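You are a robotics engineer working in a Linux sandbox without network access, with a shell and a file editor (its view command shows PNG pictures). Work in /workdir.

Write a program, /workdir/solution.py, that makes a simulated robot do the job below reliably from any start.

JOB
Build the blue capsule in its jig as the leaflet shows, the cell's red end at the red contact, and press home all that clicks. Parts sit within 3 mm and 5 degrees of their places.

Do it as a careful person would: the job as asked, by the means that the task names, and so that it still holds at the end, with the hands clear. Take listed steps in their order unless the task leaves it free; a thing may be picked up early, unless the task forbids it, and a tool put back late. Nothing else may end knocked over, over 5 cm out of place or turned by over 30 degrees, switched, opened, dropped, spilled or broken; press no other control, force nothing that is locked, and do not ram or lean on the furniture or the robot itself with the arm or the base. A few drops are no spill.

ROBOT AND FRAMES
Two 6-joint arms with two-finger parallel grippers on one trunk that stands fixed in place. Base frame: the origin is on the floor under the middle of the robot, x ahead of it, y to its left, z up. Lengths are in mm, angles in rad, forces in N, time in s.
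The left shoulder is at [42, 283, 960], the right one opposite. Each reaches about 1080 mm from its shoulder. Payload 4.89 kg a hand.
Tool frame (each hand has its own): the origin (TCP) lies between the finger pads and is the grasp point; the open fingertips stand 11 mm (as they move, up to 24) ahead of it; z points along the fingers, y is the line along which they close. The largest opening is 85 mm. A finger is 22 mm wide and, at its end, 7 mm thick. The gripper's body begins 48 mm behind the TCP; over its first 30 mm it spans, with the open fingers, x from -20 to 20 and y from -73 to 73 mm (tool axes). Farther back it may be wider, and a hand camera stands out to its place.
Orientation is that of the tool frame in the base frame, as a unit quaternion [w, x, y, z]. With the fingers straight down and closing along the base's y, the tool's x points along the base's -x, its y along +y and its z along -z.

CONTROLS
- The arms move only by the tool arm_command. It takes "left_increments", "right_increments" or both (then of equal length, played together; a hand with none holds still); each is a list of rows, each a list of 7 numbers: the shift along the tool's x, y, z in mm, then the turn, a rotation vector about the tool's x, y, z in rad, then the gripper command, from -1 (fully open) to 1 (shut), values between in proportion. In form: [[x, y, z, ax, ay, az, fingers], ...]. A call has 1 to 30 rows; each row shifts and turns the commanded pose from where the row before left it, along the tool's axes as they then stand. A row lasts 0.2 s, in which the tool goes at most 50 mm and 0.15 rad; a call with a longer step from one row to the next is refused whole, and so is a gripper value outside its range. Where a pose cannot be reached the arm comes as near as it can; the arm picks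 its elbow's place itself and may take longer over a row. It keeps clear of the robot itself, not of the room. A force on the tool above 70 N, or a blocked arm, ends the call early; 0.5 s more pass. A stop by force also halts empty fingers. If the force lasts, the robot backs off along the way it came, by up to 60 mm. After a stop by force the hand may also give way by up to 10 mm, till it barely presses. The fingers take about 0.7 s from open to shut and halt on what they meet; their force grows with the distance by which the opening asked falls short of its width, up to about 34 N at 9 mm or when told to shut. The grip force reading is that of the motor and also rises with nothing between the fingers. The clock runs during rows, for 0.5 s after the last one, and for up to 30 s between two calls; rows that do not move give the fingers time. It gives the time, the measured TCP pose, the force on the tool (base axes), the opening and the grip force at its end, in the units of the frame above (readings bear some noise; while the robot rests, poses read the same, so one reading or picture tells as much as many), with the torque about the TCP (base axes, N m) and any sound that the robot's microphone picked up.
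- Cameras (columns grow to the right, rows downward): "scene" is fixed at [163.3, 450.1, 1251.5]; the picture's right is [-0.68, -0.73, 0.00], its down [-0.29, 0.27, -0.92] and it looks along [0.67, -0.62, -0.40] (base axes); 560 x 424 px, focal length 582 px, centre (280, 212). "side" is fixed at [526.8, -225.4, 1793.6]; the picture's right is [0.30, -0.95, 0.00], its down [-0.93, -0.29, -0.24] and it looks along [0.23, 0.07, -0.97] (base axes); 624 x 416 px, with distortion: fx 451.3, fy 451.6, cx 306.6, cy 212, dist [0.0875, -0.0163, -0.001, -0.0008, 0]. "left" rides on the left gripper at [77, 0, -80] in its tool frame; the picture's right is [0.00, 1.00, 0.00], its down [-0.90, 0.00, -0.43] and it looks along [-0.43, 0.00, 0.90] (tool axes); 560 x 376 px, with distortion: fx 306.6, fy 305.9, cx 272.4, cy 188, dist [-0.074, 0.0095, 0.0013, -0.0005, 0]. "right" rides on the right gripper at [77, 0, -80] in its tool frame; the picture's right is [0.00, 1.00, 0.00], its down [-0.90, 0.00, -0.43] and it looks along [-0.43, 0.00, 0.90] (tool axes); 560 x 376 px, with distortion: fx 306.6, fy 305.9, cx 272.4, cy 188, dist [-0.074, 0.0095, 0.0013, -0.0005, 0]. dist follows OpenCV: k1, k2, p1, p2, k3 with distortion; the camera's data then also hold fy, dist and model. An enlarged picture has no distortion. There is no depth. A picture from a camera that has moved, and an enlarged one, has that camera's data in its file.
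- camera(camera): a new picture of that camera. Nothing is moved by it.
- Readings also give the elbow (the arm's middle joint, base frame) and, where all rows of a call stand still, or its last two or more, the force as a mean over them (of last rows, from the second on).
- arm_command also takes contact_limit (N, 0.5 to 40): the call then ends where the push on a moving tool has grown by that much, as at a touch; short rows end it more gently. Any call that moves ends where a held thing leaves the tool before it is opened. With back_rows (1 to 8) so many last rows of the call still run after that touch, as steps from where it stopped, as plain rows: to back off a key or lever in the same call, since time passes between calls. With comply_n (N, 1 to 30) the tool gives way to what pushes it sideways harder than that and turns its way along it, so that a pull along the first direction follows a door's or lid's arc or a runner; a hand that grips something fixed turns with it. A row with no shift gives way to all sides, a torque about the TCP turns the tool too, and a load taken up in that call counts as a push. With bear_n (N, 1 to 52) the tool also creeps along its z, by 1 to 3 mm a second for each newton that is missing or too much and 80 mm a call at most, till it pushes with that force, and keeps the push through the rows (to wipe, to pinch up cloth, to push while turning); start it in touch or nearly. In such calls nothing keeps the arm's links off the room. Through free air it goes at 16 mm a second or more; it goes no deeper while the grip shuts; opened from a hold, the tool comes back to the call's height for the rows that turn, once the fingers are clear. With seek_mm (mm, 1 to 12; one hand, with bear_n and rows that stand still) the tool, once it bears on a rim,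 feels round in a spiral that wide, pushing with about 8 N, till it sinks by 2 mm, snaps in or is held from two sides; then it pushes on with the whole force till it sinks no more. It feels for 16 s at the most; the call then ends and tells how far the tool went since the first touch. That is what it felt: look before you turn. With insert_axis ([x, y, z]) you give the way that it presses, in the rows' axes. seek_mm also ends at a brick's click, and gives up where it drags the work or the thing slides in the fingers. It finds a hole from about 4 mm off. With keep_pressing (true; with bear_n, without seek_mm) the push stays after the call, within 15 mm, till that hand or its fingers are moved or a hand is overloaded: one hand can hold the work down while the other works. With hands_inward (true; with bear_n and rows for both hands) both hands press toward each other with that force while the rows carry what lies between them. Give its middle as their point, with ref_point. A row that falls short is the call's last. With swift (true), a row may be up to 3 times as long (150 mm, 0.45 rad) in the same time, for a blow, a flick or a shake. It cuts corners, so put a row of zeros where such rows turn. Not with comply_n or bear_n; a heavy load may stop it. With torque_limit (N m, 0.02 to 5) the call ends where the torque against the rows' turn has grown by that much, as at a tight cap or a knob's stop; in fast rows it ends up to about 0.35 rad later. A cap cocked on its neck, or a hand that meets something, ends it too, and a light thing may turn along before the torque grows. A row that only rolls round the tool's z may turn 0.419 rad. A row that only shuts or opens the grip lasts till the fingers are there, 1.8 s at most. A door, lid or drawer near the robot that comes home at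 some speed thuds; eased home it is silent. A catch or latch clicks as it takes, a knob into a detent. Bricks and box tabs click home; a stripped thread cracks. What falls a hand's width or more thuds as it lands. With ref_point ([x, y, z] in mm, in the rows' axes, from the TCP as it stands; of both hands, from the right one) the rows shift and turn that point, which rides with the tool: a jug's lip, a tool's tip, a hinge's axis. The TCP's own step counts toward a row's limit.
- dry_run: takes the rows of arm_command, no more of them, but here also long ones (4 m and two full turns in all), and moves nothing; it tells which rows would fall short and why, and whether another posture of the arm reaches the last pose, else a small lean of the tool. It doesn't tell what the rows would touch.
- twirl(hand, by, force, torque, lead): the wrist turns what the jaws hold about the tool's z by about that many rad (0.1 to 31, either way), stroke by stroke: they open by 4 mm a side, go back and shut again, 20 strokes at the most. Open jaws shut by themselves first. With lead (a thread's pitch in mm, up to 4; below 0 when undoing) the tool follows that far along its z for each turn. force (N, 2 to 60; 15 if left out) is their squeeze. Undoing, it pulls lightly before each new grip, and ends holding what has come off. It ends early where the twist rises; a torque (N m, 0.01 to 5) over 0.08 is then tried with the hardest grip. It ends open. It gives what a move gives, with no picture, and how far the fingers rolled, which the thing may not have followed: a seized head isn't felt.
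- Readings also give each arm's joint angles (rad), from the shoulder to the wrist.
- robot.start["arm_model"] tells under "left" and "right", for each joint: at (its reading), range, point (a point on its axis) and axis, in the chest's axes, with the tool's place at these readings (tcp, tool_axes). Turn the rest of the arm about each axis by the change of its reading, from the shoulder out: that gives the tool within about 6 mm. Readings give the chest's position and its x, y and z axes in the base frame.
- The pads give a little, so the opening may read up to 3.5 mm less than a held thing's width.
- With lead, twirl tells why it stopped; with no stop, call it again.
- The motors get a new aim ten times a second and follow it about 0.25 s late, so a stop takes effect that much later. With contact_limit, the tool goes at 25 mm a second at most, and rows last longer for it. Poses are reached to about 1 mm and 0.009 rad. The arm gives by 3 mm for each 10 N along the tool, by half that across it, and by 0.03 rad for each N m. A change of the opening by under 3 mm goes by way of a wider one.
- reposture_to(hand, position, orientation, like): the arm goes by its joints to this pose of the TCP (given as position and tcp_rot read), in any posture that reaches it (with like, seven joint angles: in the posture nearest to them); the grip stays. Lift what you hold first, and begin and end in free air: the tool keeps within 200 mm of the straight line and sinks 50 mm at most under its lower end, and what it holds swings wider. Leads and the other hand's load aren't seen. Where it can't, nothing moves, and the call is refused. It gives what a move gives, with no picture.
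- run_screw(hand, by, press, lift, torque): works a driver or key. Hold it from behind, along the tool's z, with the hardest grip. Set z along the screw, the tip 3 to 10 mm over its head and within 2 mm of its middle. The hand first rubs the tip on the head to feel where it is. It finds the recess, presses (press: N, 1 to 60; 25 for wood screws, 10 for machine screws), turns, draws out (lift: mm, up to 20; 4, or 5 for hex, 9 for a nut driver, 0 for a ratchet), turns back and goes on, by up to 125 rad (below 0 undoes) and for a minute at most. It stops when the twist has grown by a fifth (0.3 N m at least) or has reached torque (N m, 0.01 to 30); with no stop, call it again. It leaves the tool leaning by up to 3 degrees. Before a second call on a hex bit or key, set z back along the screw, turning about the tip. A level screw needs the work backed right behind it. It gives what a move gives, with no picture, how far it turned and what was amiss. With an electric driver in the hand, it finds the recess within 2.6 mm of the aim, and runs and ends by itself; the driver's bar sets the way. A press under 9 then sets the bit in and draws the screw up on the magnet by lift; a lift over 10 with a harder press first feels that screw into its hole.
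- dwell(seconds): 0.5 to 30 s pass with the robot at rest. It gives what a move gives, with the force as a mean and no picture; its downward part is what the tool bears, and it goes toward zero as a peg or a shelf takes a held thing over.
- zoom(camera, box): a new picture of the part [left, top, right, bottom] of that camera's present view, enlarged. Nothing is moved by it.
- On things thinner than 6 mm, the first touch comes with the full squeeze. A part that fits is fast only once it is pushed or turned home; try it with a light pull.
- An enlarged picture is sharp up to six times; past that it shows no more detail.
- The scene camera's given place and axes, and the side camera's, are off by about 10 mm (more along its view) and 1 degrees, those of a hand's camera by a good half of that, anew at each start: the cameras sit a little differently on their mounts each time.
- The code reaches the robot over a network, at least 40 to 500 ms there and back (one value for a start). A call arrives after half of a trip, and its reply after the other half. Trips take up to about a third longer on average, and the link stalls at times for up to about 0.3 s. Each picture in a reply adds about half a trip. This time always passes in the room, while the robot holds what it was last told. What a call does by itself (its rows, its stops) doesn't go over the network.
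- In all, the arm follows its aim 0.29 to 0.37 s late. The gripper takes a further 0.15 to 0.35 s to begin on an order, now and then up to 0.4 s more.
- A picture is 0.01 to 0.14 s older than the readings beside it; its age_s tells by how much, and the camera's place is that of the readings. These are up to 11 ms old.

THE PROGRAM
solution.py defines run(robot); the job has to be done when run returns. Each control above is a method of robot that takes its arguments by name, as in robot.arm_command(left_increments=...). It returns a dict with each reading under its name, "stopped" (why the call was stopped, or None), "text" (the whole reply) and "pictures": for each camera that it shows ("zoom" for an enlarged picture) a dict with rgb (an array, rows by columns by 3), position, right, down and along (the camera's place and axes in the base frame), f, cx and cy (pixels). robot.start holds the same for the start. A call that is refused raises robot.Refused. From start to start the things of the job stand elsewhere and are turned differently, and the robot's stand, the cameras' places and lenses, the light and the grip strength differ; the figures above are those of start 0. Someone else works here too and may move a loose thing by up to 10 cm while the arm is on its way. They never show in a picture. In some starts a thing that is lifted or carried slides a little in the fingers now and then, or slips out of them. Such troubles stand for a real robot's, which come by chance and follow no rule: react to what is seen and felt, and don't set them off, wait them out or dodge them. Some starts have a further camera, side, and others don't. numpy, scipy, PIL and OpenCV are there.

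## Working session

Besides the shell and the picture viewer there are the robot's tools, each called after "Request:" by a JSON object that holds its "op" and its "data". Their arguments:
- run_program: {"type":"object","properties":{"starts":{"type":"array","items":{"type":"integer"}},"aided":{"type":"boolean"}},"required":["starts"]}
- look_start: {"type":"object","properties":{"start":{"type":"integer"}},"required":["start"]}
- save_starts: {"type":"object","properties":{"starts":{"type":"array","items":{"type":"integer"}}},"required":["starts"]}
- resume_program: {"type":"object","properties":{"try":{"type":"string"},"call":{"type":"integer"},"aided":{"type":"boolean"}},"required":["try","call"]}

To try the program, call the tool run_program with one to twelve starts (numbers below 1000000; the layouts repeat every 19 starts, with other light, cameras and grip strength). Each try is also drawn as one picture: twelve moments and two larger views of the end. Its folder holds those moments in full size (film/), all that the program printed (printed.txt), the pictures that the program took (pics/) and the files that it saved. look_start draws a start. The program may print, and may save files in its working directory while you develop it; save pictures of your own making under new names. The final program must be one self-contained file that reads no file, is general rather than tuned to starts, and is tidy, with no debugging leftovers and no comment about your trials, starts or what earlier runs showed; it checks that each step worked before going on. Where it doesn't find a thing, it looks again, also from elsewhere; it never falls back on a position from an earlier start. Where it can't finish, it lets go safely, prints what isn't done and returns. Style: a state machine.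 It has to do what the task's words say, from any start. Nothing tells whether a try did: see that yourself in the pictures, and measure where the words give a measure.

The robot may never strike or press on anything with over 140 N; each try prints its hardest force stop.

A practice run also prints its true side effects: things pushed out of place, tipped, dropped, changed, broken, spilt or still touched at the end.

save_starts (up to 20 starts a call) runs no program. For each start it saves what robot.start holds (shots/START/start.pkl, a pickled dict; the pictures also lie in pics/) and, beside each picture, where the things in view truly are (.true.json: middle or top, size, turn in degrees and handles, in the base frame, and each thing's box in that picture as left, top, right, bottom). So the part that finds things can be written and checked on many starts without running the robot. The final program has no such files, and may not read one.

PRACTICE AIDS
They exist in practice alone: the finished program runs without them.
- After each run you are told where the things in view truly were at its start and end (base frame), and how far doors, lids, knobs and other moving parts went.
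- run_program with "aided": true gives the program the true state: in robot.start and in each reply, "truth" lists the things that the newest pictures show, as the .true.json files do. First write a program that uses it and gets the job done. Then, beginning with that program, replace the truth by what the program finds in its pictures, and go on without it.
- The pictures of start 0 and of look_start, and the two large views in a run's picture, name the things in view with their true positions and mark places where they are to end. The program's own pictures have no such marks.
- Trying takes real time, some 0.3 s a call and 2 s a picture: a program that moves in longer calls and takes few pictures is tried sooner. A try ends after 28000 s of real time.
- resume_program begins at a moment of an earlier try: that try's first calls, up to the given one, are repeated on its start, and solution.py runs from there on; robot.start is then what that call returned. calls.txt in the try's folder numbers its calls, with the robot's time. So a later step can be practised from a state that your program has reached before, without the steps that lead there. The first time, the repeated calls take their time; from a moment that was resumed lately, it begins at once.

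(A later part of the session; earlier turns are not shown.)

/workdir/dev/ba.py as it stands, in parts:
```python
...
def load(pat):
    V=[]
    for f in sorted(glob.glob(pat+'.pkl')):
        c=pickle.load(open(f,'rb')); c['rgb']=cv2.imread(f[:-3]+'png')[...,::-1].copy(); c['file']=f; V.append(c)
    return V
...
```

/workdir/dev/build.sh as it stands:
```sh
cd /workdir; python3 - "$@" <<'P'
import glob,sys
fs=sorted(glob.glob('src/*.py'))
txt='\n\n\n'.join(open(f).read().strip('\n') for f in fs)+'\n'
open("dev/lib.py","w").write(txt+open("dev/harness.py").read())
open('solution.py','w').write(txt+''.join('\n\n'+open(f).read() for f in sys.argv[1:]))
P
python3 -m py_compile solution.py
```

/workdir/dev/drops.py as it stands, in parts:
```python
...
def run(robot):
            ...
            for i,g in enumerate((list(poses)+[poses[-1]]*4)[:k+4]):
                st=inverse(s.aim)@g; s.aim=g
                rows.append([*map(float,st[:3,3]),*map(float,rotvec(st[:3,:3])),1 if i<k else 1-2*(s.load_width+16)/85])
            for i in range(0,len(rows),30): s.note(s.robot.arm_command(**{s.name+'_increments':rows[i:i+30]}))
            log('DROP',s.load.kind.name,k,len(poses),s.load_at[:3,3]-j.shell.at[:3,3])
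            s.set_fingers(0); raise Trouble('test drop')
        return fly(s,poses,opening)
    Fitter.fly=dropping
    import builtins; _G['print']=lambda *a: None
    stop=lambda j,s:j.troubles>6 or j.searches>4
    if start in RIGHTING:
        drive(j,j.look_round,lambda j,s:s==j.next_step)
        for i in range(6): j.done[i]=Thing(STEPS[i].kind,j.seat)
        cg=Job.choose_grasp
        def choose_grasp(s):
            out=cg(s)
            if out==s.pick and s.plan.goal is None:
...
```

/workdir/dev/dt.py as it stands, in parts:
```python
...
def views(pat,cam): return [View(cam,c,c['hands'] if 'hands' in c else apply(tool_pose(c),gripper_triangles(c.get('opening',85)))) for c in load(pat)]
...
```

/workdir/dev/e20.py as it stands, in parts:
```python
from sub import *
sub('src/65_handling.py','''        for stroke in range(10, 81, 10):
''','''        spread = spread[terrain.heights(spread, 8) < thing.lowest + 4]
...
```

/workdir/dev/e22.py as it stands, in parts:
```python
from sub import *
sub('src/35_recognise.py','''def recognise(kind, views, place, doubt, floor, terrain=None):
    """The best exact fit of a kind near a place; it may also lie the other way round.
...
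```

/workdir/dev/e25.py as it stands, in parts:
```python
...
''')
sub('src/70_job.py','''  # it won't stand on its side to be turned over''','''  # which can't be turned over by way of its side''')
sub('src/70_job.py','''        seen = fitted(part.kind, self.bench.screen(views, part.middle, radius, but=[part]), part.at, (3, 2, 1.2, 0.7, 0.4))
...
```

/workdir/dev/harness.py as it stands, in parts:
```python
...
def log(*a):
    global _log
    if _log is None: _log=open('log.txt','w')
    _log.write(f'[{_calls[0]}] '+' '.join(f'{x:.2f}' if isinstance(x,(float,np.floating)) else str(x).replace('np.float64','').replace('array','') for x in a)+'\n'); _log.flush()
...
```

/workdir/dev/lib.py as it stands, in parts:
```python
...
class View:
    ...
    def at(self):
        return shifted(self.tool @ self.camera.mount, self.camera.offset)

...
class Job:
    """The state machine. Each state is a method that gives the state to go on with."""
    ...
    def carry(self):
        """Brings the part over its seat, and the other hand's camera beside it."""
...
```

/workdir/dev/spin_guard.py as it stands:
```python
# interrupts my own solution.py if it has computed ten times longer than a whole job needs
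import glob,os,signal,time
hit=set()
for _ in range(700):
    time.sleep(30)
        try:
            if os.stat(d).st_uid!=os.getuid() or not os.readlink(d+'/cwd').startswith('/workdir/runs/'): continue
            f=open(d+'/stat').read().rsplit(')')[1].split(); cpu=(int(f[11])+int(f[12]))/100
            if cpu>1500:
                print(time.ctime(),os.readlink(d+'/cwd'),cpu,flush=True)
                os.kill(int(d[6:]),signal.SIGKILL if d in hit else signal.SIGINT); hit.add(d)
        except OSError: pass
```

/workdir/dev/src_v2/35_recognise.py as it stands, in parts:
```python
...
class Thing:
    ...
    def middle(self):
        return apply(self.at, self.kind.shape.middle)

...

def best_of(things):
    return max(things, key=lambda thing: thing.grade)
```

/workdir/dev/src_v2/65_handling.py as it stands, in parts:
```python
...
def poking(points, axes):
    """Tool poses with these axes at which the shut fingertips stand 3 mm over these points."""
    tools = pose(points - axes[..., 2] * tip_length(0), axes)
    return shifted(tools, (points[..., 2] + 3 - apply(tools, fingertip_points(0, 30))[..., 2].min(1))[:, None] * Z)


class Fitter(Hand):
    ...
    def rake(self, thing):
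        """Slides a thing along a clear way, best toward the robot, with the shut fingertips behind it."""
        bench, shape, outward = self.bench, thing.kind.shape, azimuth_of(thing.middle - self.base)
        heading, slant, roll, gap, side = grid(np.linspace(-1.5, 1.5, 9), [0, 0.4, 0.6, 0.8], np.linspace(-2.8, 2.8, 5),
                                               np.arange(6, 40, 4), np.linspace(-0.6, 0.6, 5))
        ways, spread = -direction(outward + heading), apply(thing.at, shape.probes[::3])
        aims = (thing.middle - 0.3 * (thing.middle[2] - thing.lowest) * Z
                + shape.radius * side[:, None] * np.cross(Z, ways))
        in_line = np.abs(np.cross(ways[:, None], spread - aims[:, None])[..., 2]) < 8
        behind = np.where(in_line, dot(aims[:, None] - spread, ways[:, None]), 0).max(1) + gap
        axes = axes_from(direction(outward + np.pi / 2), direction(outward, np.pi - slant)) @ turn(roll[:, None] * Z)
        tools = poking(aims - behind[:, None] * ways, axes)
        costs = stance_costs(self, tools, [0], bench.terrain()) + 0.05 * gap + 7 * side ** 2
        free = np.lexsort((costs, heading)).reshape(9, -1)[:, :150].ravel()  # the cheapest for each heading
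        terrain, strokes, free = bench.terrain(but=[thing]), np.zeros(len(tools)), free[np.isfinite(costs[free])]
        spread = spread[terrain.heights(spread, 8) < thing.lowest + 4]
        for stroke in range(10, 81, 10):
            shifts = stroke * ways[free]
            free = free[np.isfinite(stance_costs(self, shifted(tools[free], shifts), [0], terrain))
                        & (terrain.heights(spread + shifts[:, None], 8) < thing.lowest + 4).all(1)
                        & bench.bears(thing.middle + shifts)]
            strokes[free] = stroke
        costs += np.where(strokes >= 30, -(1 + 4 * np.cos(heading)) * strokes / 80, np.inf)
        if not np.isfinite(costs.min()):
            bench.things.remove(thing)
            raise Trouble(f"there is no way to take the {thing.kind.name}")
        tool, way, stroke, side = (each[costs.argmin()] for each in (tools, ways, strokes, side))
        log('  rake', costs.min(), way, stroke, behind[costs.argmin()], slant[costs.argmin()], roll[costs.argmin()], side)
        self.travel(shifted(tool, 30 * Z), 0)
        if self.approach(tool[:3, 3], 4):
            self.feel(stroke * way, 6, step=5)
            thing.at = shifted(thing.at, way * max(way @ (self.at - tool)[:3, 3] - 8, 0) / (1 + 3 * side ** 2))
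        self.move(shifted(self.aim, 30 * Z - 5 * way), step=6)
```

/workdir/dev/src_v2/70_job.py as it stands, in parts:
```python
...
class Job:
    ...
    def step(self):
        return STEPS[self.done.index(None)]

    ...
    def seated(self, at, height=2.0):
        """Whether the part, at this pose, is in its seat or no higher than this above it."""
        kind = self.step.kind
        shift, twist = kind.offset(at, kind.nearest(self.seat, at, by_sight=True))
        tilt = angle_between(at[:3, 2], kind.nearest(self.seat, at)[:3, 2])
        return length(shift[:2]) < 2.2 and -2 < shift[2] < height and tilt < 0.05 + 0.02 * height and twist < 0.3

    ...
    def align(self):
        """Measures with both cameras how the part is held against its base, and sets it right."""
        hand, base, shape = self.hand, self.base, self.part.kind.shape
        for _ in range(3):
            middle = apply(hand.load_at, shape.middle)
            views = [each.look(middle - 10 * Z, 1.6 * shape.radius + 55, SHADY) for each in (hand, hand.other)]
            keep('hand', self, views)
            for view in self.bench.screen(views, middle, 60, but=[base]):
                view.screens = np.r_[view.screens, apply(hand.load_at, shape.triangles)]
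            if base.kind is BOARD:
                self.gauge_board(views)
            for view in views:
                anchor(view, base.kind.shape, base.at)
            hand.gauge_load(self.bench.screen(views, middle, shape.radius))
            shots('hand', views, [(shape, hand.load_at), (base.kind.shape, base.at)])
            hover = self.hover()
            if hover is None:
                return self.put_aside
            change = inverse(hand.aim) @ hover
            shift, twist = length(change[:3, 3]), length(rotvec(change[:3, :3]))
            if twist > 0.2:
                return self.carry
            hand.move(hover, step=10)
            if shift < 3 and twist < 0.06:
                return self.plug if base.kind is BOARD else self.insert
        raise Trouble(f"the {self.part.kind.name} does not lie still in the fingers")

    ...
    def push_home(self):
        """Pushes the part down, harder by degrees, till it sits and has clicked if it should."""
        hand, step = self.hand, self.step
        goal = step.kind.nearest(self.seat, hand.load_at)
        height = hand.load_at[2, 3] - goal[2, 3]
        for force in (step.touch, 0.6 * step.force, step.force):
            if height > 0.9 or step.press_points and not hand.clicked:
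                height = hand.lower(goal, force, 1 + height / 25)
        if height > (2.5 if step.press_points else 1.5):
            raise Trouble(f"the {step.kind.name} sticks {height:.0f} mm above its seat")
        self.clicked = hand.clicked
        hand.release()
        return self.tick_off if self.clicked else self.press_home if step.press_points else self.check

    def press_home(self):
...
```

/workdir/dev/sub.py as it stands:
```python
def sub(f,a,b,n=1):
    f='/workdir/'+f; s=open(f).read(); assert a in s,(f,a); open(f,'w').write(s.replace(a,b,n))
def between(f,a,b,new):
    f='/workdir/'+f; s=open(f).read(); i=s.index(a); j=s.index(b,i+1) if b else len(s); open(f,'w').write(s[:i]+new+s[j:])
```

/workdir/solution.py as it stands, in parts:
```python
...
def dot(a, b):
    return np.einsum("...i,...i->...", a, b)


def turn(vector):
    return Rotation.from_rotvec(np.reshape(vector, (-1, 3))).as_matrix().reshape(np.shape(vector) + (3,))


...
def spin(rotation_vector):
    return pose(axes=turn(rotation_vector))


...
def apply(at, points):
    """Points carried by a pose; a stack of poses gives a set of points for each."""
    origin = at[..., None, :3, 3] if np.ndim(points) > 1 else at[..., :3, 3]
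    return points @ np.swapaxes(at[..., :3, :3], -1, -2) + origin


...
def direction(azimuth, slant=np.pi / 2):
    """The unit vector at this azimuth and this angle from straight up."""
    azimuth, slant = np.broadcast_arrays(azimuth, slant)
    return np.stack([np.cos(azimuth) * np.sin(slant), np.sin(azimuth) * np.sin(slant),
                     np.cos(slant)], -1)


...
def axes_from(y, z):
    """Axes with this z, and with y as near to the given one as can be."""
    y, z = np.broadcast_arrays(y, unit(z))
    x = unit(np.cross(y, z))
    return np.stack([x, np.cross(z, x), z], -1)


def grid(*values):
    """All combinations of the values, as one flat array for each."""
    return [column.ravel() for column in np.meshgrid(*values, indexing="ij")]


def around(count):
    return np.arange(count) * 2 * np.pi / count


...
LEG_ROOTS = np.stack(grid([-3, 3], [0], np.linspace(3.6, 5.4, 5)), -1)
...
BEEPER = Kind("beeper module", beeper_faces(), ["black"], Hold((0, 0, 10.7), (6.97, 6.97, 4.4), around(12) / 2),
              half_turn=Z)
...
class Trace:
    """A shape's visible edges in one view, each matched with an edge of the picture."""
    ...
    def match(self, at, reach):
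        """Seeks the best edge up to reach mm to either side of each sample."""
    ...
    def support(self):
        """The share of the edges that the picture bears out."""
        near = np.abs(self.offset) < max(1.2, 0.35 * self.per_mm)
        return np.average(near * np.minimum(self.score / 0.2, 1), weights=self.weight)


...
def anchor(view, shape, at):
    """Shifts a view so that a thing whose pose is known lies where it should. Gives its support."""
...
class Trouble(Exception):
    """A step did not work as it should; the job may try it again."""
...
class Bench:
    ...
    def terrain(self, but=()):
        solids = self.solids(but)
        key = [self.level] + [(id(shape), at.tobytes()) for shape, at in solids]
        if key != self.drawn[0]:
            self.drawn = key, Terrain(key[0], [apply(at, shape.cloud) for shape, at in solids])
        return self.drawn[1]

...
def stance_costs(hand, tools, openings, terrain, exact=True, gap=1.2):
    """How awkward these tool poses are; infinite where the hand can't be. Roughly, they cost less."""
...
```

```bash
cd /workdir/dev; export OMP_NUM_THREADS=1; cat > e26.py <<'P'
from sub import *
between('src/65_handling.py','''        heading, slant, roll, gap, side = grid(''','''        costs = stance_costs(self, tools, [0], bench.terrain()) + 0.05''','''        heading, gap, side = grid(np.linspace(-1.5, 1.5, 9), np.arange(6, 40, 4), np.linspace(-0.6, 0.6, 5))
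        ways, spread = -direction(outward + heading), apply(thing.at, shape.probes[::3])
        aims = (thing.middle - 0.3 * (thing.middle[2] - thing.lowest) * Z
                + shape.radius * side[:, None] * np.cross(Z, ways))
        in_line = np.abs(np.cross(ways[:, None], spread - aims[:, None])[..., 2]) < 8
        behind = np.where(in_line, dot(aims[:, None] - spread, ways[:, None]), 0).max(1) + gap
        veer, slant = grid([-1.4, -0.7, 0, 0.7, 1.4], [0.4, 0.6, 0.8])
        leans = axes_from(direction(outward + np.pi / 2), np.r_[[-Z], direction(outward + veer, np.pi - slant)])
        line, lean, roll = grid(np.arange(len(aims)), np.arange(len(leans)), np.linspace(-2.8, 2.8, 5))
        tools = poking((aims - behind[:, None] * ways)[line], leans[lean] @ turn(roll[:, None] * Z))
        heading, gap, side, ways = heading[line], gap[line], side[line], ways[line]
''')
sub('src/65_handling.py','reshape(9, -1)[:, :150]','reshape(9, -1)[:, :300]')
sub('src/65_handling.py',"behind[costs.argmin()], slant[costs.argmin()], roll[costs.argmin()], side)","gap[costs.argmin()], lean[costs.argmin()], roll[costs.argmin()], side)")
sub('src/70_job.py','''            hover = self.hover()
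            if hover is None:
                return self.put_aside
            change''','''            if self.part.kind is BEEPER and legs_astray(views[1], hand.load_at):
                raise Trouble("the beeper module has turned in the fingers")
            hover = self.hover()
            if hover is None:
                return self.put_aside
            change''')
sub('src/35_recognise.py','''def best_of(''','''def legs_astray(view, at):
    """Whether a view from the side shows the beeper's legs elsewhere than this pose has them."""
    anchor(view, BEEPER.shape, at)
    evidence = []
    for spun in at @ spin(around(36)[:, None] * Z / 2):
        trace = Trace(BEEPER.shape, view, spun, 1500)
        trace.weight = trace.weight * (trace.points[:, 2] < LEG_ROOTS[:, 2].max())
        if trace.weight.any():
            trace.match(spun, 0.5)
        evidence.append((trace.support() - 0.4) * trace.weight.sum() if trace.weight.any() else 0)
    return max(evidence) > evidence[0] + 3


def best_of(''')
sub('src/70_job.py','''        return self.tick_off if self.clicked else self.press_home if step.press_points else self.check
''','''        if step.press_points and not self.clicked:
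            return self.press_home
        return self.tick_off if self.clicked and self.seated(self.part.at) else self.check
''')
P
python e26.py; cd ..;  bash dev/build.sh dev/harness.py dev/drops.py; cp dev/clean_v2.py solution.py
sed -i "s/^    s=np.array(\[score.*/    print(name,legs_astray(v,at),[int(legs_astray(v,at@spin(np.radians(a)*Z))) for a in (5,10,15,20,30,45,60,90,-60,-45,-30,-20,-15,-10,-5)]); return/" dev/t40.py; python dev/t40.py | tail -n +19
timeout 400 python dev/t42.py 032_start169 pin 180 'range(1100,740,-20)' 'range(-290,-360,-10)' > /tmp/a.txt 2>&1 & timeout 400 python dev/t42.py 032_start169 beeper 90 'range(1100,740,-20)' 'range(-290,-360,-10)' > /tmp/b.txt 2>&1; wait; paste /tmp/a.txt /tmp/b.txt
```

```text
204           True [1, 1, 1, 1, 1, 0, 1, 1, 1, 1, 1, 1, 1, 1, 1]
029_133/k0407 False [0, 1, 1, 1, 1, 1, 1, 1, 1, 1, 1, 1, 1, 1, 1]
029_139/k0321 False [0, 0, 0, 0, 0, 0, 1, 0, 0, 0, 0, 0, 0, 0, 0]
029_141/k0452 False [0, 0, 0, 1, 1, 1, 1, 1, 1, 1, 1, 1, 1, 0, 0]
029_143/k0338 False [0, 0, 0, 1, 1, 1, 1, 1, 1, 1, 1, 1, 1, 1, 1]
029_146/k0352 False [0, 0, 0, 0, 0, 0, 0, 0, 0, 0, 0, 0, 0, 0, 0]
029_148/k0378 False [1, 1, 1, 1, 1, 1, 1, 1, 1, 1, 1, 0, 0, 0, 0]
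029_149/k0459 False [0, 1, 1, 1, 0, 1, 1, 1, 1, 0, 0, 1, 1, 1, 0]
029_151/k0549 False [1, 1, 1, 1, 1, 1, 1, 1, 1, 1, 1, 0, 0, 0, 0]
032_153/k0310 False [0, 0, 1, 1, 0, 0, 1, 1, 1, 1, 0, 0, 0, 0, 0]
032_154/k0345 False [0, 1, 1, 1, 1, 1, 1, 1, 1, 1, 1, 1, 1, 1, 0]
032_156/k0326 False [0, 1, 1, 1, 1, 1, 1, 1, 1, 1, 1, 1, 1, 1, 0]
032_157/k0351 False [0, 1, 1, 1, 1, 1, 1, 1, 1, 1, 1, 1, 1, 1, 1]
032_159/k0311 False [1, 1, 1, 1, 1, 1, 1, 1, 1, 1, 1, 1, 1, 0, 0]
032_160/k0376 False [0, 0, 0, 0, 0, 0, 1, 1, 1, 1, 0, 0, 0, 0, 0]
032_160/k0411 False [0, 0, 0, 0, 0, 0, 0, 1, 0, 0, 0, 0, 0, 0, 0]
032_161/k0330 False [0, 0, 0, 1, 1, 1, 1, 1, 1, 1, 1, 1, 1, 1, 1]
032_163/k0370 False [0, 0, 0, 1, 1, 1, 1, 1, 1, 1, 1, 1, 1, 1, 0]
032_164/k0385 False [0, 1, 0, 1, 1, 1, 1, 1, 1, 1, 1, 1, 1, 1, 0]
032_166/k0330 False [0, 1, 1, 1, 1, 1, 1, 1, 1, 1, 1, 1, 1, 1, 0]
032_169/k0324 False [0, 1, 1, 1, 1, 1, 1, 1, 1, 1, 1, 1, 1, 1, 0]
034_175/k0383 False [0, 1, 1, 1, 1, 1, 1, 1, 1, 1, 1, 1, 1, 1, 0]
034_176/k0345 False [0, 1, 1, 1, 1, 1, 1, 1, 1, 1, 1, 1, 1, 0, 0]
034_177/k0506 False [0, 0, 0, 0, 0, 0, 0, 1, 1, 1, 1, 1, 0, 0, 0]
034_183/k0353 False [0, 0, 0, 0, 0, 0, 0, 1, 1, 1, 1, 1, 0, 0, 1]
034_184/k0601 False [0, 0, 0, 0, 0, 1, 1, 1, 1, 1, 0, 0, 0, 0, 0]
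034_185/k0700 False [0, 0, 0, 0, 1, 1, 1, 1, 1, 1, 1, 1, 1, 0, 0]
034_188/k0385 False [0, 1, 1, 0, 0, 1, 0, 1, 1, 1, 1, 0, 1, 1, 0]
034_190/k0473 False [0, 0, 1, 1, 1, 1, 1, 1, 0, 1, 1, 1, 1, 1, 1]
035_176/k0325 False [0, 0, 1, 1, 1, 1, 1, 1, 1, 1, 1, 1, 0, 1, 1]
035_193/k0529 False [0, 0, 0, 1, 1, 1, 1, 1, 1, 1, 1, 1, 1, 0, 0]
035_194/k0636 False [1, 1, 1, 1, 1, 1, 1, 1, 1, 1, 1, 1, 0, 0, 0]
035_195/k0712 False [0, 1, 1, 1, 1, 1, 1, 1, 1, 1, 1, 1, 1, 1, 1]
035_196/k0518 False [0, 1, 1, 1, 1, 1, 1, 1, 1, 1, 1, 1, 1, 1, 0]
035_197/k0339 False [0, 1, 1, 1, 1, 1, 1, 1, 1, 1, 1, 1, 1, 1, 0]
035_198/k0516 False [0, 0, 0, 0, 0, 1, 1, 1, 1, 0, 1, 0, 0, 0, 1]
035_200/k0565 False [0, 0, 1, 1, 1, 0, 1, 0, 1, 1, 1, 1, 1, 1, 1]
035_201/k0478 False [1, 0, 1, 1, 1, 1, 1, 1, 1, 1, 1, 0, 0, 0, 0]
push pin 180.0 shell 808.0328205395207 -195.49105815494838 y from -290 to -350	beeper module 90.0 shell 808.0328205395207 -195.49105815494838 y from -290 to -350
 1100 XXXXXXX	 1100 .XXXXXX
 1080 .....XX	 1080 .....XX
 1060 .....rF	 1060 .....rX
 1040 .....rF	 1040 .....XX
 1020 .....rF	 1020 ....X..
 1000 ....rrF	 1000 .......
  980 ....rFF	  980 ....X..
  960 ....rFF	  960 ....XXX
  940 ....rFF	  940 ....rFF
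  920 ....FFF	  920 ....FFF
  900 F...FFF	  900 F...FFF
  880 FX.rFFF	  880 FF.FFFF
  860 ....FFF	  860 .....FF
  840 Xrr.FFF	  840 .FF.FFF
  820 ....FFF	  820 ....FFF
  800 ....FFF	  800 ....FFF
  780 .rF.X..	  780 .FF....
  760 F...r..	  760 .......
103 s	112 s
```

```bash
cd /workdir; sed -i 's/    return max(evidence) > evidence\[0\] + 3/    return max(evidence) > max(evidence[-1], *evidence[:2]) + 3/' src/35_recognise.py; grep -m1 -B8 -A10 "slipped out" runs/035_start193/log.txt | cut -c1-200;  grep -m1 -B8 -A8 "slipped out" runs/034_start177/log.txt | cut -c1-200; grep -h TROUBLE runs/03[245]*/log.txt | grep -v "test drop\|left the tool" | cut -d' ' -f3- | sort | uniq -c | sort -rn
```

```text
[116]    reply {'contact_limit': 3} stopped in row 11 (left hand)
[116]     lower 3 [ 0.75  0.07 -0.  ] F [-0.3  0.4  1.8]
[118] STATE locate 0 cpu 31 clock 183.00
[124]   located cell [721.2  33.1 747.8] yaw 67.1 tilt 89.8 0.74 moved [ 0.42  0.62 -0.58]
[124] STATE choose_grasp 0 cpu 32 clock 190.90
[124]   plan 4.94 best 4.89 right w 17.90 tilt 1.99 tip [ 4.12 -4.12 32.4 ] 
[124] STATE pick 0 cpu 32 clock 190.90
[127]   hover support 0.91
[132] TROUBLE the cell slipped out of the fingers
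[132] STATE recover 0 cpu 32 clock 208.80
[134]    reply {'contact_limit': 14} stopped in row 3 (right hand): the held thing left the tool; the commanded pose is now the measured one
[134] STATE look_again 0 cpu 32 clock 211.10
[141]   located cell [720.5  33.2 748.2] yaw 67.6 tilt 90.1 0.81 moved [-0.78  0.69  0.63]
[141] STATE choose_grasp 0 cpu 33 clock 225.70
[141]   plan 4.96 best 4.89 right w 17.90 tilt 4.10 tip [ 5.63 -1.51 32.4 ] 
[141] STATE pick 0 cpu 33 clock 225.70
[144]   hover support 0.90
[149]   took 17.50 17.90
[149] STATE begin_fitting 0 cpu 33 clock 244.00
[100]   stock kitting block [807.   6. 749.] 0.79; kitting block [ 738. -490.  749.] 0.81; upper shell [ 940. -607.  752.] 0.99; logger board [ 790. -623.  748.] 0.82; cell [857. 152. 749.] 0.85; rubb
[100] STATE next_step 0 cpu 24 clock 128.30
[100] STATE locate 0 cpu 24 clock 128.30
[107]   located cell [852.5 119.2 749.1] yaw -7.0 tilt 89.9 0.80 moved [-0.22 -0.32 -0.25]
[107] STATE choose_grasp 0 cpu 25 clock 154.80
[107]   plan 2.12 best 4.89 left w 17.90 tilt 6.88 tip [ 0.   4.  32.4] FERRY [ 660.1 -137.6  749.1] yaw -112.5 tilt 90.0
[107] STATE pick 0 cpu 26 clock 154.80
[110]   hover support 0.85
[115] TROUBLE the cell slipped out of the fingers
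[115] STATE recover 0 cpu 26 clock 173.40
[116]    reply {} stopped in row 1 (left hand): the held thing left the tool; the commanded pose is now the measured one
[118] STATE look_again 0 cpu 26 clock 178.10
[124]   located cell [861.1 116.3 749.5] yaw -7.8 tilt 89.9 0.79 moved [ 9.19 -3.41  1.43]
[124] STATE choose_grasp 0 cpu 27 clock 185.40
[124]   plan 1.82 best 4.89 left w 17.90 tilt 4.54 tip [ 2.92  5.05 32.4 ] FERRY [ 660.1 -137.6  749.1] yaw -112.5 tilt 90.0
[124] STATE pick 0 cpu 27 clock 185.40
[126]   hover support 0.95
      5 there is no way to take the upper shell
      5 something is in the way under the radio module
      4 there is no way to take the beeper module
      2 the rubber buffer is no longer where it was
      2 the logger board is no longer where it was
      2 the cell slipped out of the fingers
      2 the beeper module is no longer where it was
      1 there is no place to put down the beeper module
      1 the rubber buffer sticks 12 mm above its seat
      1 the right camera can't get a sight of [810. -71. 750.]
      1 the right camera can't get a sight of [808. -21. 750.]
      1 the right camera can't get a sight of [ 907. -269.  750.]
      1 the right camera can't get a sight of [ 810. -143.  750.]
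      1 the right camera can't get a sight of [ 809. -267.  750.]
      1 the logger board sticks 3 mm above its seat
      1 the logger board is not seen on its pegs
      1 the logger board does not enter its guides
      1 the grip on the sensor failed
      1 the grip on the push pin failed
      1 the beeper's legs are not in sight
```

```bash
cd /workdir; python3 - <<'P'
s=open('dev/drops.py').read()
s=s.replace("    import builtins;","""    carry=Job.carry; once=[1]
    def spun(s):
        if s.part.kind is BEEPER and once: once.pop(); a=rng.uniform(.2,2.9); log('SPIN',np.degrees(a)); s.hand.load.at=s.hand.load.at@spin(a*Z)
        return carry(s)
    spun.__name__='carry'
    if start%2: Job.carry=spun
    import builtins;""")
open('dev/drops.py','w').write(s)
P
bash dev/build.sh dev/harness.py dev/drops.py; rm -rf runs/02*/pics runs/03[0-24]*/pics; (python3 dev/spin_guard.py > dev/spin_guard.txt 2>&1 &) ; sleep 1; pgrep -af spin_guard; df -h /workdir | tail -1
```

```text
/dev/vda        252G   50G   33G  61% /
```

Request:
{"op": "run_program", "data": {"starts": [214,215,216,217,218,219,220,221,222,223,224,225], "aided": true}}

```text
start 214: the program ran to its end; ended at 430 s after 234 calls; force stops 0; side effects: logger cell is still touched; picture: runs/037_start214/film.png
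truly, at the start (base frame, mm): rubber buffer middle [833.0, 73.0, 776.0], turned 146.0 degrees; rubber buffer middle [838.0, -77.0, 758.0], turned 59.0 degrees; brass sensor middle [872.0, 232.0, 751.0], turned -18.0 degrees; drying cartridge middle [866.0, 36.0, 776.0], turned -115.0 degrees; logger board middle [894.0, -562.0, 747.0], turned 175.0 degrees; green cell middle [766.0, -79.0, 749.0], turned 175.0 degrees; radio module middle [754.0, -135.0, 748.0], turned 77.0 degrees; beeper module middle [793.0, -498.0, 760.0], turned -22.0 degrees; upper shell middle [1065.0, -416.0, 753.0], turned -116.0 degrees; push pin middle [781.0, -219.0, 751.0], turned -99.0 degrees; push pin middle [969.0, -377.0, 751.0], turned -19.0 degrees; rubber bung middle [773.0, -275.0, 747.0], turned 111.0 degrees; kitting block middle [828.0, -423.0, 749.0], turned -94.0 degrees
truly, at the end (base frame, mm): rubber buffer middle [833.0, 73.0, 776.0], turned 146.0 degrees; rubber buffer middle [838.0, -77.0, 758.0], turned 59.0 degrees; brass sensor middle [872.0, 232.0, 751.0], turned -18.0 degrees; drying cartridge middle [866.0, 36.0, 776.0], turned -115.0 degrees; logger board middle [894.0, -562.0, 747.0], turned 175.0 degrees; green cell middle [908.0, -170.0, 786.0], turned -90.0 degrees; radio module middle [754.0, -135.0, 748.0], turned 77.0 degrees; beeper module middle [793.0, -498.0, 760.0], turned -22.0 degrees; upper shell middle [1065.0, -416.0, 753.0], turned -116.0 degrees; push pin middle [781.0, -219.0, 751.0], turned -99.0 degrees; push pin middle [969.0, -377.0, 751.0], turned -19.0 degrees; rubber bung middle [773.0, -275.0, 747.0], turned 111.0 degrees; lower shell middle [900.0, -203.0, 781.0], turned -98.0 degrees; kitting block middle [910.0, 76.0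, 749.0], turned -109.0 degrees; kitting block middle [828.0, -423.0, 749.0], turned -94.0 degrees; capsule leaflet middle [1182.0, -75.0, 873.0], turned -91.0 degrees
built 0

start 215: the program ran to its end; ended at 1920 s after 1321 calls; force stops 0; side effects: none; picture: runs/037_start215/film.png
truly, at the start (base frame, mm): rubber buffer middle [632.0, -217.0, 758.0], turned 55.0 degrees; rubber buffer middle [680.0, 11.0, 752.0], turned -88.0 degrees; brass sensor middle [647.0, -85.0, 757.0], turned -48.0 degrees; drying cartridge middle [927.0, -143.0, 758.0], turned 50.0 degrees; logger board middle [790.0, -623.0, 747.0], turned 78.0 degrees; green cell middle [857.0, 152.0, 749.0], turned 83.0 degrees; radio module middle [937.0, 46.0, 748.0], turned 31.0 degrees; beeper module middle [820.0, -507.0, 748.0], turned 76.0 degrees; upper shell middle [940.0, -607.0, 753.0], turned 175.0 degrees; push pin middle [910.0, -270.0, 751.0], turned 6.0 degrees; push pin middle [682.0, -610.0, 751.0], turned 45.0 degrees; rubber bung middle [725.0, -337.0, 747.0], turned 30.0 degrees; kitting block middle [738.0, -490.0, 749.0], turned -90.0 degrees; lower shell middle [808.0, -245.0, 771.0], turned -90.0 degrees; kitting block middle [807.0, 6.0, 749.0], turned -88.0 degrees
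truly, at the end (base frame, mm): rubber buffer middle [807.0, -319.0, 769.0], turned -44.0 degrees; rubber buffer middle [807.0, -171.0, 769.0], turned 89.0 degrees; brass sensor middle [807.0, -273.0, 768.0], turned -44.0 degrees; drying cartridge middle [808.0, -297.0, 769.0], turned 128.0 degrees; logger board middle [808.0, -222.0, 782.0], turned -90.0 degrees; green cell middle [808.0, -221.0, 763.0], turned -90.0 degrees; radio module middle [808.0, -224.0, 786.0], turned -91.0 degrees; beeper module middle [810.0, -248.0, 785.0], turned 90.0 degrees; upper shell middle [808.0, -245.0, 787.0], turned -90.0 degrees; push pin middle [808.0, -171.0, 798.0], turned 141.0 degrees; push pin middle [808.0, -319.0, 798.0], turned 87.0 degrees; rubber bung middle [808.0, -245.0, 802.0], turned -153.0 degrees; kitting block middle [738.0, -490.0, 749.0], turned -90.0 degrees
built 12

start 216: the program ran to its end; ended at 684 s after 365 calls; force stops 0; side effects: none; picture: runs/037_start216/film.png
truly, at the start (base frame, mm): rubber buffer middle [648.0, 68.0, 758.0], turned -99.0 degrees; rubber buffer middle [939.0, -129.0, 758.0], turned -117.0 degrees; brass sensor middle [812.0, 294.0, 757.0], turned -75.0 degrees; drying cartridge middle [889.0, 62.0, 758.0], turned -7.0 degrees; logger board middle [733.0, -321.0, 765.0], turned -100.0 degrees; green cell middle [601.0, 18.0, 749.0], turned 97.0 degrees; radio module middle [680.0, -4.0, 748.0], turned -169.0 degrees; beeper module middle [648.0, -105.0, 748.0], turned 0.0 degrees; upper shell middle [935.0, -441.0, 753.0], turned -132.0 degrees; push pin middle [912.0, 167.0, 751.0], turned -106.0 degrees; push pin middle [926.0, -248.0, 751.0], turned -140.0 degrees; rubber bung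 middle [809.0, -400.0, 747.0], turned 85.0 degrees; kitting block middle [726.0, -380.0, 749.0], turned -89.0 degrees; lower shell middle [808.0, -95.0, 771.0], turned -90.0 degrees; kitting block middle [788.0, 170.0, 749.0], turned -90.0 degrees
truly, at the end (base frame, mm): rubber buffer middle [625.0, 131.0, 758.0], turned -97.0 degrees; rubber buffer middle [939.0, -129.0, 758.0], turned -117.0 degrees; brass sensor middle [807.0, -124.0, 768.0], turned -162.0 degrees; drying cartridge middle [823.0, -72.0, 759.0], turned 180.0 degrees; logger board middle [733.0, -321.0, 765.0], turned -100.0 degrees; green cell middle [808.0, -72.0, 763.0], turned -90.0 degrees; radio module middle [680.0, -4.0, 748.0], turned -169.0 degrees; beeper module middle [648.0, -105.0, 748.0], turned 0.0 degrees; upper shell middle [935.0, -441.0, 753.0], turned -132.0 degrees; push pin middle [912.0, 167.0, 751.0], turned -106.0 degrees; push pin middle [926.0, -248.0, 751.0], turned -140.0 degrees; rubber bung middle [809.0, -400.0, 747.0], turned 85.0 degrees; lower shell middle [808.0, -96.0, 771.0], turned -90.0 degrees; kitting block middle [726.0, -380.0, 749.0], turned -89.0 degrees
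built 2

start 217: the program ran to its end; ended at 1261 s after 784 calls; force stops 0; side effects: none; picture: runs/037_start217/film.png
truly, at the start (base frame, mm): rubber buffer middle [720.0, 165.0, 758.0], turned -119.0 degrees; rubber buffer middle [748.0, 305.0, 758.0], turned -178.0 degrees; brass sensor middle [754.0, -57.0, 757.0], turned -3.0 degrees; drying cartridge middle [786.0, 280.0, 758.0], turned -28.0 degrees; logger board middle [713.0, -145.0, 747.0], turned 36.0 degrees; green cell middle [698.0, 16.0, 749.0], turned -60.0 degrees; radio module middle [921.0, 285.0, 748.0], turned -73.0 degrees; beeper module middle [745.0, -7.0, 748.0], turned -88.0 degrees; upper shell middle [954.0, -391.0, 753.0], turned 77.0 degrees; push pin middle [1059.0, 171.0, 751.0], turned 46.0 degrees; push pin middle [994.0, -236.0, 751.0], turned -137.0 degrees; rubber bung middle [711.0, -461.0, 747.0], turned 171.0 degrees; lower shell middle [858.0, -95.0, 771.0], turned -90.0 degrees
truly, at the end (base frame, mm): rubber buffer middle [857.0, -169.0, 769.0], turned -18.0 degrees; rubber buffer middle [858.0, -21.0, 769.0], turned 92.0 degrees; brass sensor middle [858.0, -124.0, 768.0], turned 103.0 degrees; drying cartridge middle [858.0, -147.0, 769.0], turned 5.0 degrees; logger board middle [858.0, -72.0, 782.0], turned -90.0 degrees; green cell middle [858.0, -71.0, 763.0], turned -90.0 degrees; radio module middle [858.0, -74.0, 786.0], turned -90.0 degrees; beeper module middle [860.0, -98.0, 785.0], turned -90.0 degrees; upper shell middle [858.0, -95.0, 787.0], turned 90.0 degrees; push pin middle [858.0, -21.0, 798.0], turned -41.0 degrees; push pin middle [858.0, -169.0, 798.0], turned -130.0 degrees; rubber bung middle [858.0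, -95.0, 802.0], turned -155.0 degrees; kitting block middle [788.0, -340.0, 749.0], turned -90.0 degrees
built 12

start 218: the program ran to its end; ended at 1603 s after 963 calls; force stops 0; side effects: none; picture: runs/037_start218/film.png
truly, at the start (base frame, mm): rubber buffer middle [630.0, 35.0, 758.0], turned 12.0 degrees; rubber buffer middle [739.0, 295.0, 758.0], turned 8.0 degrees; brass sensor middle [704.0, -183.0, 757.0], turned -68.0 degrees; drying cartridge middle [890.0, 274.0, 758.0], turned -16.0 degrees; logger board middle [858.0, -480.0, 747.0], turned -56.0 degrees; green cell middle [684.0, 107.0, 749.0], turned 112.0 degrees; radio module middle [613.0, -22.0, 748.0], turned -52.0 degrees; beeper module middle [732.0, -119.0, 748.0], turned 101.0 degrees; upper shell middle [892.0, -278.0, 753.0], turned -93.0 degrees; push pin middle [871.0, -116.0, 751.0], turned 59.0 degrees; push pin middle [640.0, -117.0, 751.0], turned -98.0 degrees; rubber bung middle [707.0, -475.0, 747.0], turned 165.0 degrees; kitting block middle [835.0, 132.0, 749.0], turned -96.0 degrees; kitting block middle [738.0, -340.0, 749.0], turned -90.0 degrees; lower shell middle [808.0, -95.0, 771.0], turned -90.0 degrees
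truly, at the end (base frame, mm): rubber buffer middle [808.0, -169.0, 769.0], turned 163.0 degrees; rubber buffer middle [808.0, -21.0, 769.0], turned -78.0 degrees; drying cartridge middle [808.0, -147.0, 769.0], turned -104.0 degrees; logger board middle [808.0, -72.0, 782.0], turned -90.0 degrees; green cell middle [808.0, -71.0, 763.0], turned -90.0 degrees; radio module middle [808.0, -74.0, 786.0], turned -92.0 degrees; beeper module middle [810.0, -98.0, 785.0], turned -90.0 degrees; upper shell middle [808.0, -95.0, 787.0], turned -90.0 degrees; push pin middle [808.0, -169.0, 798.0], turned -115.0 degrees; push pin middle [808.0, -21.0, 798.0], turned -98.0 degrees; rubber bung middle [808.0, -95.0, 802.0], turned 165.0 degrees; kitting block middle [738.0, -340.0, 749.0], turned -90.0 degrees
built 12

start 219: the program ran to its end; ended at 800 s after 554 calls; force stops 0; side effects: none; picture: runs/037_start219/film.png
truly, at the start (base frame, mm): rubber buffer middle [691.0, -13.0, 758.0], turned 119.0 degrees; rubber buffer middle [701.0, 253.0, 758.0], turned 149.0 degrees; brass sensor middle [648.0, 325.0, 757.0], turned -48.0 degrees; drying cartridge middle [744.0, 49.0, 758.0], turned 167.0 degrees; logger board middle [710.0, -105.0, 747.0], turned -63.0 degrees; green cell middle [904.0, 36.0, 749.0], turned -133.0 degrees; radio module middle [905.0, -29.0, 748.0], turned -138.0 degrees; beeper module middle [617.0, -356.0, 748.0], turned 34.0 degrees; upper shell middle [931.0, -209.0, 753.0], turned -79.0 degrees; push pin middle [645.0, 253.0, 751.0], turned -106.0 degrees; push pin middle [935.0, -371.0, 751.0], turned -107.0 degrees; rubber bung middle [638.0, -216.0, 747.0], turned -73.0 degrees; kitting block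 middle [738.0, -290.0, 749.0], turned -90.0 degrees; kitting block middle [814.0, 263.0, 749.0], turned -93.0 degrees
truly, at the end (base frame, mm): rubber buffer middle [808.0, -119.0, 769.0], turned -127.0 degrees; rubber buffer middle [808.0, 29.0, 769.0], turned 62.0 degrees; brass sensor middle [808.0, -73.0, 768.0], turned -14.0 degrees; drying cartridge middle [808.0, -97.0, 769.0], turned 53.0 degrees; logger board middle [808.0, -22.0, 782.0], turned -90.0 degrees; green cell middle [808.0, -21.0, 763.0], turned -90.0 degrees; radio module middle [905.0, -29.0, 748.0], turned -138.0 degrees; beeper module middle [716.0, 150.0, 747.0], turned -103.0 degrees; upper shell middle [931.0, -209.0, 753.0], turned -79.0 degrees; push pin middle [645.0, 253.0, 751.0], turned -106.0 degrees; push pin middle [935.0, -371.0, 751.0], turned -107.0 degrees; rubber bung middle [638.0, -216.0, 747.0], turned -73.0 degrees; lower shell middle [808.0, -45.0, 771.0], turned -90.0 degrees; kitting block middle [814.0, 263.0, 749.0], turned -93.0 degrees; kitting block middle [738.0, -290.0, 749.0], turned -90.0 degrees
built 6

start 220: the program ran to its end; ended at 1669 s after 872 calls; force stops 0; side effects: none; picture: runs/037_start220/film.png
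truly, at the start (base frame, mm): rubber buffer middle [934.0, 252.0, 776.0], turned -102.0 degrees; rubber buffer middle [663.0, 332.0, 758.0], turned 77.0 degrees; brass sensor middle [876.0, 339.0, 757.0], turned 166.0 degrees; drying cartridge middle [714.0, 19.0, 747.0], turned 88.0 degrees; logger board middle [717.0, -148.0, 751.0], turned -52.0 degrees; green cell middle [687.0, 66.0, 749.0], turned 135.0 degrees; radio module middle [847.0, 101.0, 747.0], turned 144.0 degrees; beeper module middle [641.0, -253.0, 748.0], turned -19.0 degrees; upper shell middle [916.0, -310.0, 753.0], turned -115.0 degrees; push pin middle [904.0, 17.0, 751.0], turned -107.0 degrees; push pin middle [612.0, -3.0, 751.0], turned -143.0 degrees; rubber bung middle [941.0, -150.0, 747.0], turned -103.0 degrees; kitting block middle [738.0, -290.0, 749.0], turned -90.0 degrees; kitting block middle [846.0, 203.0, 749.0], turned -86.0 degrees; lower shell middle [808.0, -45.0, 771.0], turned -90.0 degrees
truly, at the end (base frame, mm): rubber buffer middle [808.0, -120.0, 769.0], turned -29.0 degrees; rubber buffer middle [808.0, 29.0, 769.0], turned -21.0 degrees; brass sensor middle [809.0, -74.0, 768.0], turned 7.0 degrees; drying cartridge middle [808.0, -97.0, 769.0], turned -100.0 degrees; logger board middle [808.0, -22.0, 782.0], turned -90.0 degrees; green cell middle [808.0, -21.0, 763.0], turned -90.0 degrees; radio module middle [808.0, -24.0, 786.0], turned -91.0 degrees; beeper module middle [810.0, -48.0, 785.0], turned -90.0 degrees; upper shell middle [808.0, -45.0, 787.0], turned -90.0 degrees; push pin middle [801.0, 3.0, 806.0], turned -161.0 degrees; push pin middle [808.0, 29.0, 798.0], turned -136.0 degrees; rubber bung middle [941.0, -150.0, 747.0], turned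 -103.0 degrees; lower shell middle [808.0, -45.0, 771.0], turned -90.0 degrees; kitting block middle [846.0, 203.0, 749.0], turned -86.0 degrees; kitting block middle [738.0, -290.0, 749.0], turned -90.0 degrees
built 10

start 221: the program ran to its end; ended at 919 s after 583 calls; force stops 0; side effects: none; picture: runs/037_start221/film.png
truly, at the start (base frame, mm): rubber buffer middle [926.0, 105.0, 776.0], turned 170.0 degrees; rubber buffer middle [973.0, 115.0, 758.0], turned -9.0 degrees; brass sensor middle [745.0, -242.0, 757.0], turned -76.0 degrees; drying cartridge middle [707.0, 126.0, 758.0], turned 75.0 degrees; logger board middle [851.0, -542.0, 747.0], turned -79.0 degrees; green cell middle [712.0, -104.0, 749.0], turned -24.0 degrees; radio module middle [759.0, 222.0, 748.0], turned 167.0 degrees; beeper module middle [969.0, -321.0, 748.0], turned -167.0 degrees; upper shell middle [989.0, -426.0, 753.0], turned 0.0 degrees; push pin middle [765.0, 7.0, 751.0], turned -53.0 degrees; push pin middle [720.0, -180.0, 751.0], turned -78.0 degrees; rubber bung middle [769.0, -294.0, 747.0], turned 25.0 degrees; lower shell middle [858.0, -145.0, 771.0], turned -90.0 degrees; kitting block middle [788.0, -390.0, 749.0], turned -90.0 degrees; kitting block middle [838.0, 120.0, 749.0], turned -90.0 degrees
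truly, at the end (base frame, mm): rubber buffer middle [858.0, -219.0, 769.0], turned 90.0 degrees; rubber buffer middle [858.0, -71.0, 769.0], turned -60.0 degrees; brass sensor middle [858.0, -174.0, 768.0], turned -133.0 degrees; drying cartridge middle [858.0, -197.0, 769.0], turned 134.0 degrees; logger board middle [858.0, -122.0, 782.0], turned -90.0 degrees; green cell middle [858.0, -121.0, 763.0], turned -90.0 degrees; radio module middle [759.0, 222.0, 748.0], turned 167.0 degrees; beeper module middle [1020.0, -63.0, 747.0], turned 175.0 degrees; upper shell middle [989.0, -426.0, 753.0], turned 0.0 degrees; push pin middle [765.0, 7.0, 751.0], turned -53.0 degrees; push pin middle [720.0, -180.0, 751.0], turned -78.0 degrees; rubber bung middle [769.0, -294.0, 747.0], turned 25.0 degrees; kitting block middle [838.0, 120.0, 749.0], turned -90.0 degrees; lower shell middle [858.0, -145.0, 771.0], turned -90.0 degrees; capsule leaflet middle [1134.0, -95.0, 873.0], turned -80.0 degrees
built 6

start 222: the program ran to its end; ended at 754 s after 343 calls; force stops 0; side effects: none; picture: runs/037_start222/film.png
truly, at the start (base frame, mm): rubber buffer middle [802.0, 114.0, 776.0], turned 37.0 degrees; rubber buffer middle [853.0, 118.0, 776.0], turned 65.0 degrees; brass sensor middle [735.0, 58.0, 751.0], turned 115.0 degrees; drying cartridge middle [721.0, 165.0, 776.0], turned 144.0 degrees; logger board middle [752.0, -414.0, 765.0], turned -70.0 degrees; green cell middle [938.0, -88.0, 753.0], turned -21.0 degrees; radio module middle [984.0, -29.0, 748.0], turned 141.0 degrees; beeper module middle [793.0, -149.0, 748.0], turned -151.0 degrees; upper shell middle [920.0, -399.0, 753.0], turned 64.0 degrees; push pin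 middle [686.0, -213.0, 751.0], turned -140.0 degrees; push pin middle [800.0, -263.0, 750.0], turned 134.0 degrees; rubber bung middle [755.0, -492.0, 747.0], turned -162.0 degrees; kitting block middle [816.0, 160.0, 749.0], turned -65.0 degrees; kitting block middle [744.0, -387.0, 749.0], turned -89.0 degrees
truly, at the end (base frame, mm): rubber buffer middle [802.0, 114.0, 776.0], turned 37.0 degrees; rubber buffer middle [853.0, 118.0, 776.0], turned 65.0 degrees; brass sensor middle [735.0, 58.0, 751.0], turned 115.0 degrees; drying cartridge middle [721.0, 165.0, 776.0], turned 144.0 degrees; logger board middle [752.0, -414.0, 765.0], turned -70.0 degrees; green cell middle [1059.0, -36.0, 749.0], turned -84.0 degrees; radio module middle [984.0, -29.0, 748.0], turned 141.0 degrees; beeper module middle [793.0, -149.0, 748.0], turned -151.0 degrees; upper shell middle [920.0, -399.0, 753.0], turned 64.0 degrees; push pin middle [686.0, -213.0, 751.0], turned -140.0 degrees; push pin middle [800.0, -263.0, 750.0], turned 134.0 degrees; rubber bung middle [755.0, -492.0, 747.0], turned -162.0 degrees; kitting block middle [744.0, -387.0, 749.0], turned -89.0 degrees
built 0

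start 223: the program ran to its end; ended at 976 s after 725 calls; force stops 0; side effects: none; picture: runs/037_start223/film.png
truly, at the start (base frame, mm): rubber buffer middle [901.0, -35.0, 752.0], turned 86.0 degrees; rubber buffer middle [749.0, 201.0, 776.0], turned 29.0 degrees; brass sensor middle [666.0, 194.0, 757.0], turned -121.0 degrees; drying cartridge middle [635.0, 128.0, 758.0], turned -129.0 degrees; logger board middle [652.0, -109.0, 747.0], turned -177.0 degrees; green cell middle [941.0, 259.0, 749.0], turned -84.0 degrees; radio module middle [704.0, -19.0, 748.0], turned -153.0 degrees; beeper module middle [840.0, -276.0, 748.0], turned 135.0 degrees; upper shell middle [956.0, -404.0, 753.0], turned 61.0 degrees; push pin middle [747.0, -34.0, 751.0], turned -115.0 degrees; push pin middle [666.0, -175.0, 751.0], turned -166.0 degrees; rubber bung middle [683.0, -483.0, 747.0], turned 5.0 degrees; kitting block middle [738.0, -340.0, 749.0], turned -90.0 degrees; lower shell middle [808.0, -95.0, 771.0], turned -90.0 degrees; kitting block middle [823.0, 212.0, 749.0], turned -73.0 degrees
truly, at the end (base frame, mm): rubber buffer middle [808.0, -170.0, 769.0], turned 116.0 degrees; rubber buffer middle [808.0, -22.0, 769.0], turned 75.0 degrees; brass sensor middle [808.0, -124.0, 768.0], turned -175.0 degrees; drying cartridge middle [808.0, -147.0, 769.0], turned -78.0 degrees; logger board middle [808.0, -72.0, 782.0], turned -90.0 degrees; green cell middle [808.0, -71.0, 763.0], turned -90.0 degrees; radio module middle [704.0, -19.0, 748.0], turned -153.0 degrees; beeper module middle [826.0, -172.0, 761.0], turned 105.0 degrees; upper shell middle [956.0, -404.0, 753.0], turned 61.0 degrees; push pin middle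 [747.0, -34.0, 751.0], turned -115.0 degrees; push pin middle [666.0, -175.0, 751.0], turned -166.0 degrees; rubber bung middle [683.0, -483.0, 747.0], turned 5.0 degrees; kitting block middle [738.0, -340.0, 749.0], turned -90.0 degrees; lower shell middle [808.0, -95.0, 771.0], turned -90.0 degrees
built 6

start 224: the program ran to its end; ended at 363 s after 311 calls; force stops 0; side effects: logger sensor on the floor; picture: runs/037_start224/film.png
truly, at the start (base frame, mm): rubber buffer middle [626.0, -99.0, 758.0], turned 154.0 degrees; rubber buffer middle [852.0, 151.0, 758.0], turned 3.0 degrees; brass sensor middle [712.0, -274.0, 757.0], turned -164.0 degrees; drying cartridge middle [600.0, -179.0, 758.0], turned 114.0 degrees; logger board middle [790.0, -552.0, 757.0], turned 2.0 degrees; green cell middle [790.0, -94.0, 749.0], turned 143.0 degrees; radio module middle [652.0, 100.0, 748.0], turned 151.0 degrees; beeper module middle [726.0, -582.0, 748.0], turned 81.0 degrees; upper shell middle [920.0, -597.0, 753.0], turned 87.0 degrees; push pin middle [948.0, -202.0, 751.0], turned -138.0 degrees; push pin middle [660.0, -279.0, 751.0], turned -109.0 degrees; rubber bung middle [736.0, -214.0, 748.0], turned -56.0 degrees; kitting block middle [788.0, 20.0, 749.0], turned -90.0 degrees; kitting block middle [716.0, -466.0, 749.0], turned -88.0 degrees; lower shell middle [808.0, -245.0, 771.0], turned -90.0 degrees
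truly, at the end (base frame, mm): rubber buffer middle [626.0, -99.0, 758.0], turned 154.0 degrees; rubber buffer middle [852.0, 151.0, 758.0], turned 3.0 degrees; brass sensor middle [584.0, 25.0, 11.0], turned -178.0 degrees; drying cartridge middle [600.0, -179.0, 758.0], turned 114.0 degrees; logger board middle [790.0, -552.0, 757.0], turned 2.0 degrees; green cell middle [808.0, -221.0, 763.0], turned -90.0 degrees; radio module middle [652.0, 100.0, 748.0], turned 151.0 degrees; beeper module middle [726.0, -582.0, 748.0], turned 81.0 degrees; upper shell middle [920.0, -597.0, 753.0], turned 87.0 degrees; push pin middle [948.0, -202.0, 751.0], turned -138.0 degrees; push pin middle [660.0, -279.0, 751.0], turned -109.0 degrees; rubber bung middle [736.0, -214.0, 748.0], turned -57.0 degrees; kitting block middle [716.0, -466.0, 749.0], turned -88.0 degrees; lower shell middle [808.0, -245.0, 771.0], turned -90.0 degrees
built 1

start 225: the program ran to its end; ended at 1362 s after 771 calls; force stops 0; side effects: none; picture: runs/037_start225/film.png
truly, at the start (base frame, mm): rubber buffer middle [735.0, -122.0, 758.0], turned -134.0 degrees; rubber buffer middle [1039.0, -260.0, 758.0], turned -10.0 degrees; brass sensor middle [875.0, 165.0, 757.0], turned -17.0 degrees; drying cartridge middle [819.0, 121.0, 758.0], turned 49.0 degrees; logger board middle [866.0, -434.0, 763.0], turned -178.0 degrees; green cell middle [794.0, -143.0, 749.0], turned 127.0 degrees; radio module middle [900.0, -92.0, 748.0], turned -69.0 degrees; beeper module middle [734.0, -579.0, 760.0], turned -20.0 degrees; upper shell middle [986.0, -635.0, 753.0], turned -142.0 degrees; push pin middle [764.0, -380.0, 751.0], turned -116.0 degrees; push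 pin middle [764.0, -244.0, 751.0], turned -155.0 degrees; rubber bung middle [937.0, -492.0, 747.0], turned 51.0 degrees; kitting block middle [792.0, -500.0, 749.0], turned -88.0 degrees; kitting block middle [888.0, 20.0, 749.0], turned -90.0 degrees; lower shell middle [908.0, -245.0, 771.0], turned -90.0 degrees
truly, at the end (base frame, mm): rubber buffer middle [908.0, -171.0, 769.0], turned -112.0 degrees; rubber buffer middle [909.0, -319.0, 769.0], turned 72.0 degrees; brass sensor middle [908.0, -273.0, 768.0], turned 40.0 degrees; drying cartridge middle [908.0, -296.0, 769.0], turned -101.0 degrees; logger board middle [908.0, -222.0, 782.0], turned -90.0 degrees; green cell middle [908.0, -221.0, 763.0], turned -90.0 degrees; radio module middle [908.0, -224.0, 786.0], turned -91.0 degrees; beeper module middle [910.0, -248.0, 786.0], turned -90.0 degrees; upper shell middle [908.0, -245.0, 787.0], turned -90.0 degrees; push pin middle [908.0, -319.0, 798.0], turned 178.0 degrees; push pin middle [908.0, -171.0, 798.0], turned -149.0 degrees; rubber bung middle [908.0, -245.0, 802.0], turned 56.0 degrees; kitting block middle [792.0, -500.0, 749.0], turned -88.0 degrees
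built 12
```

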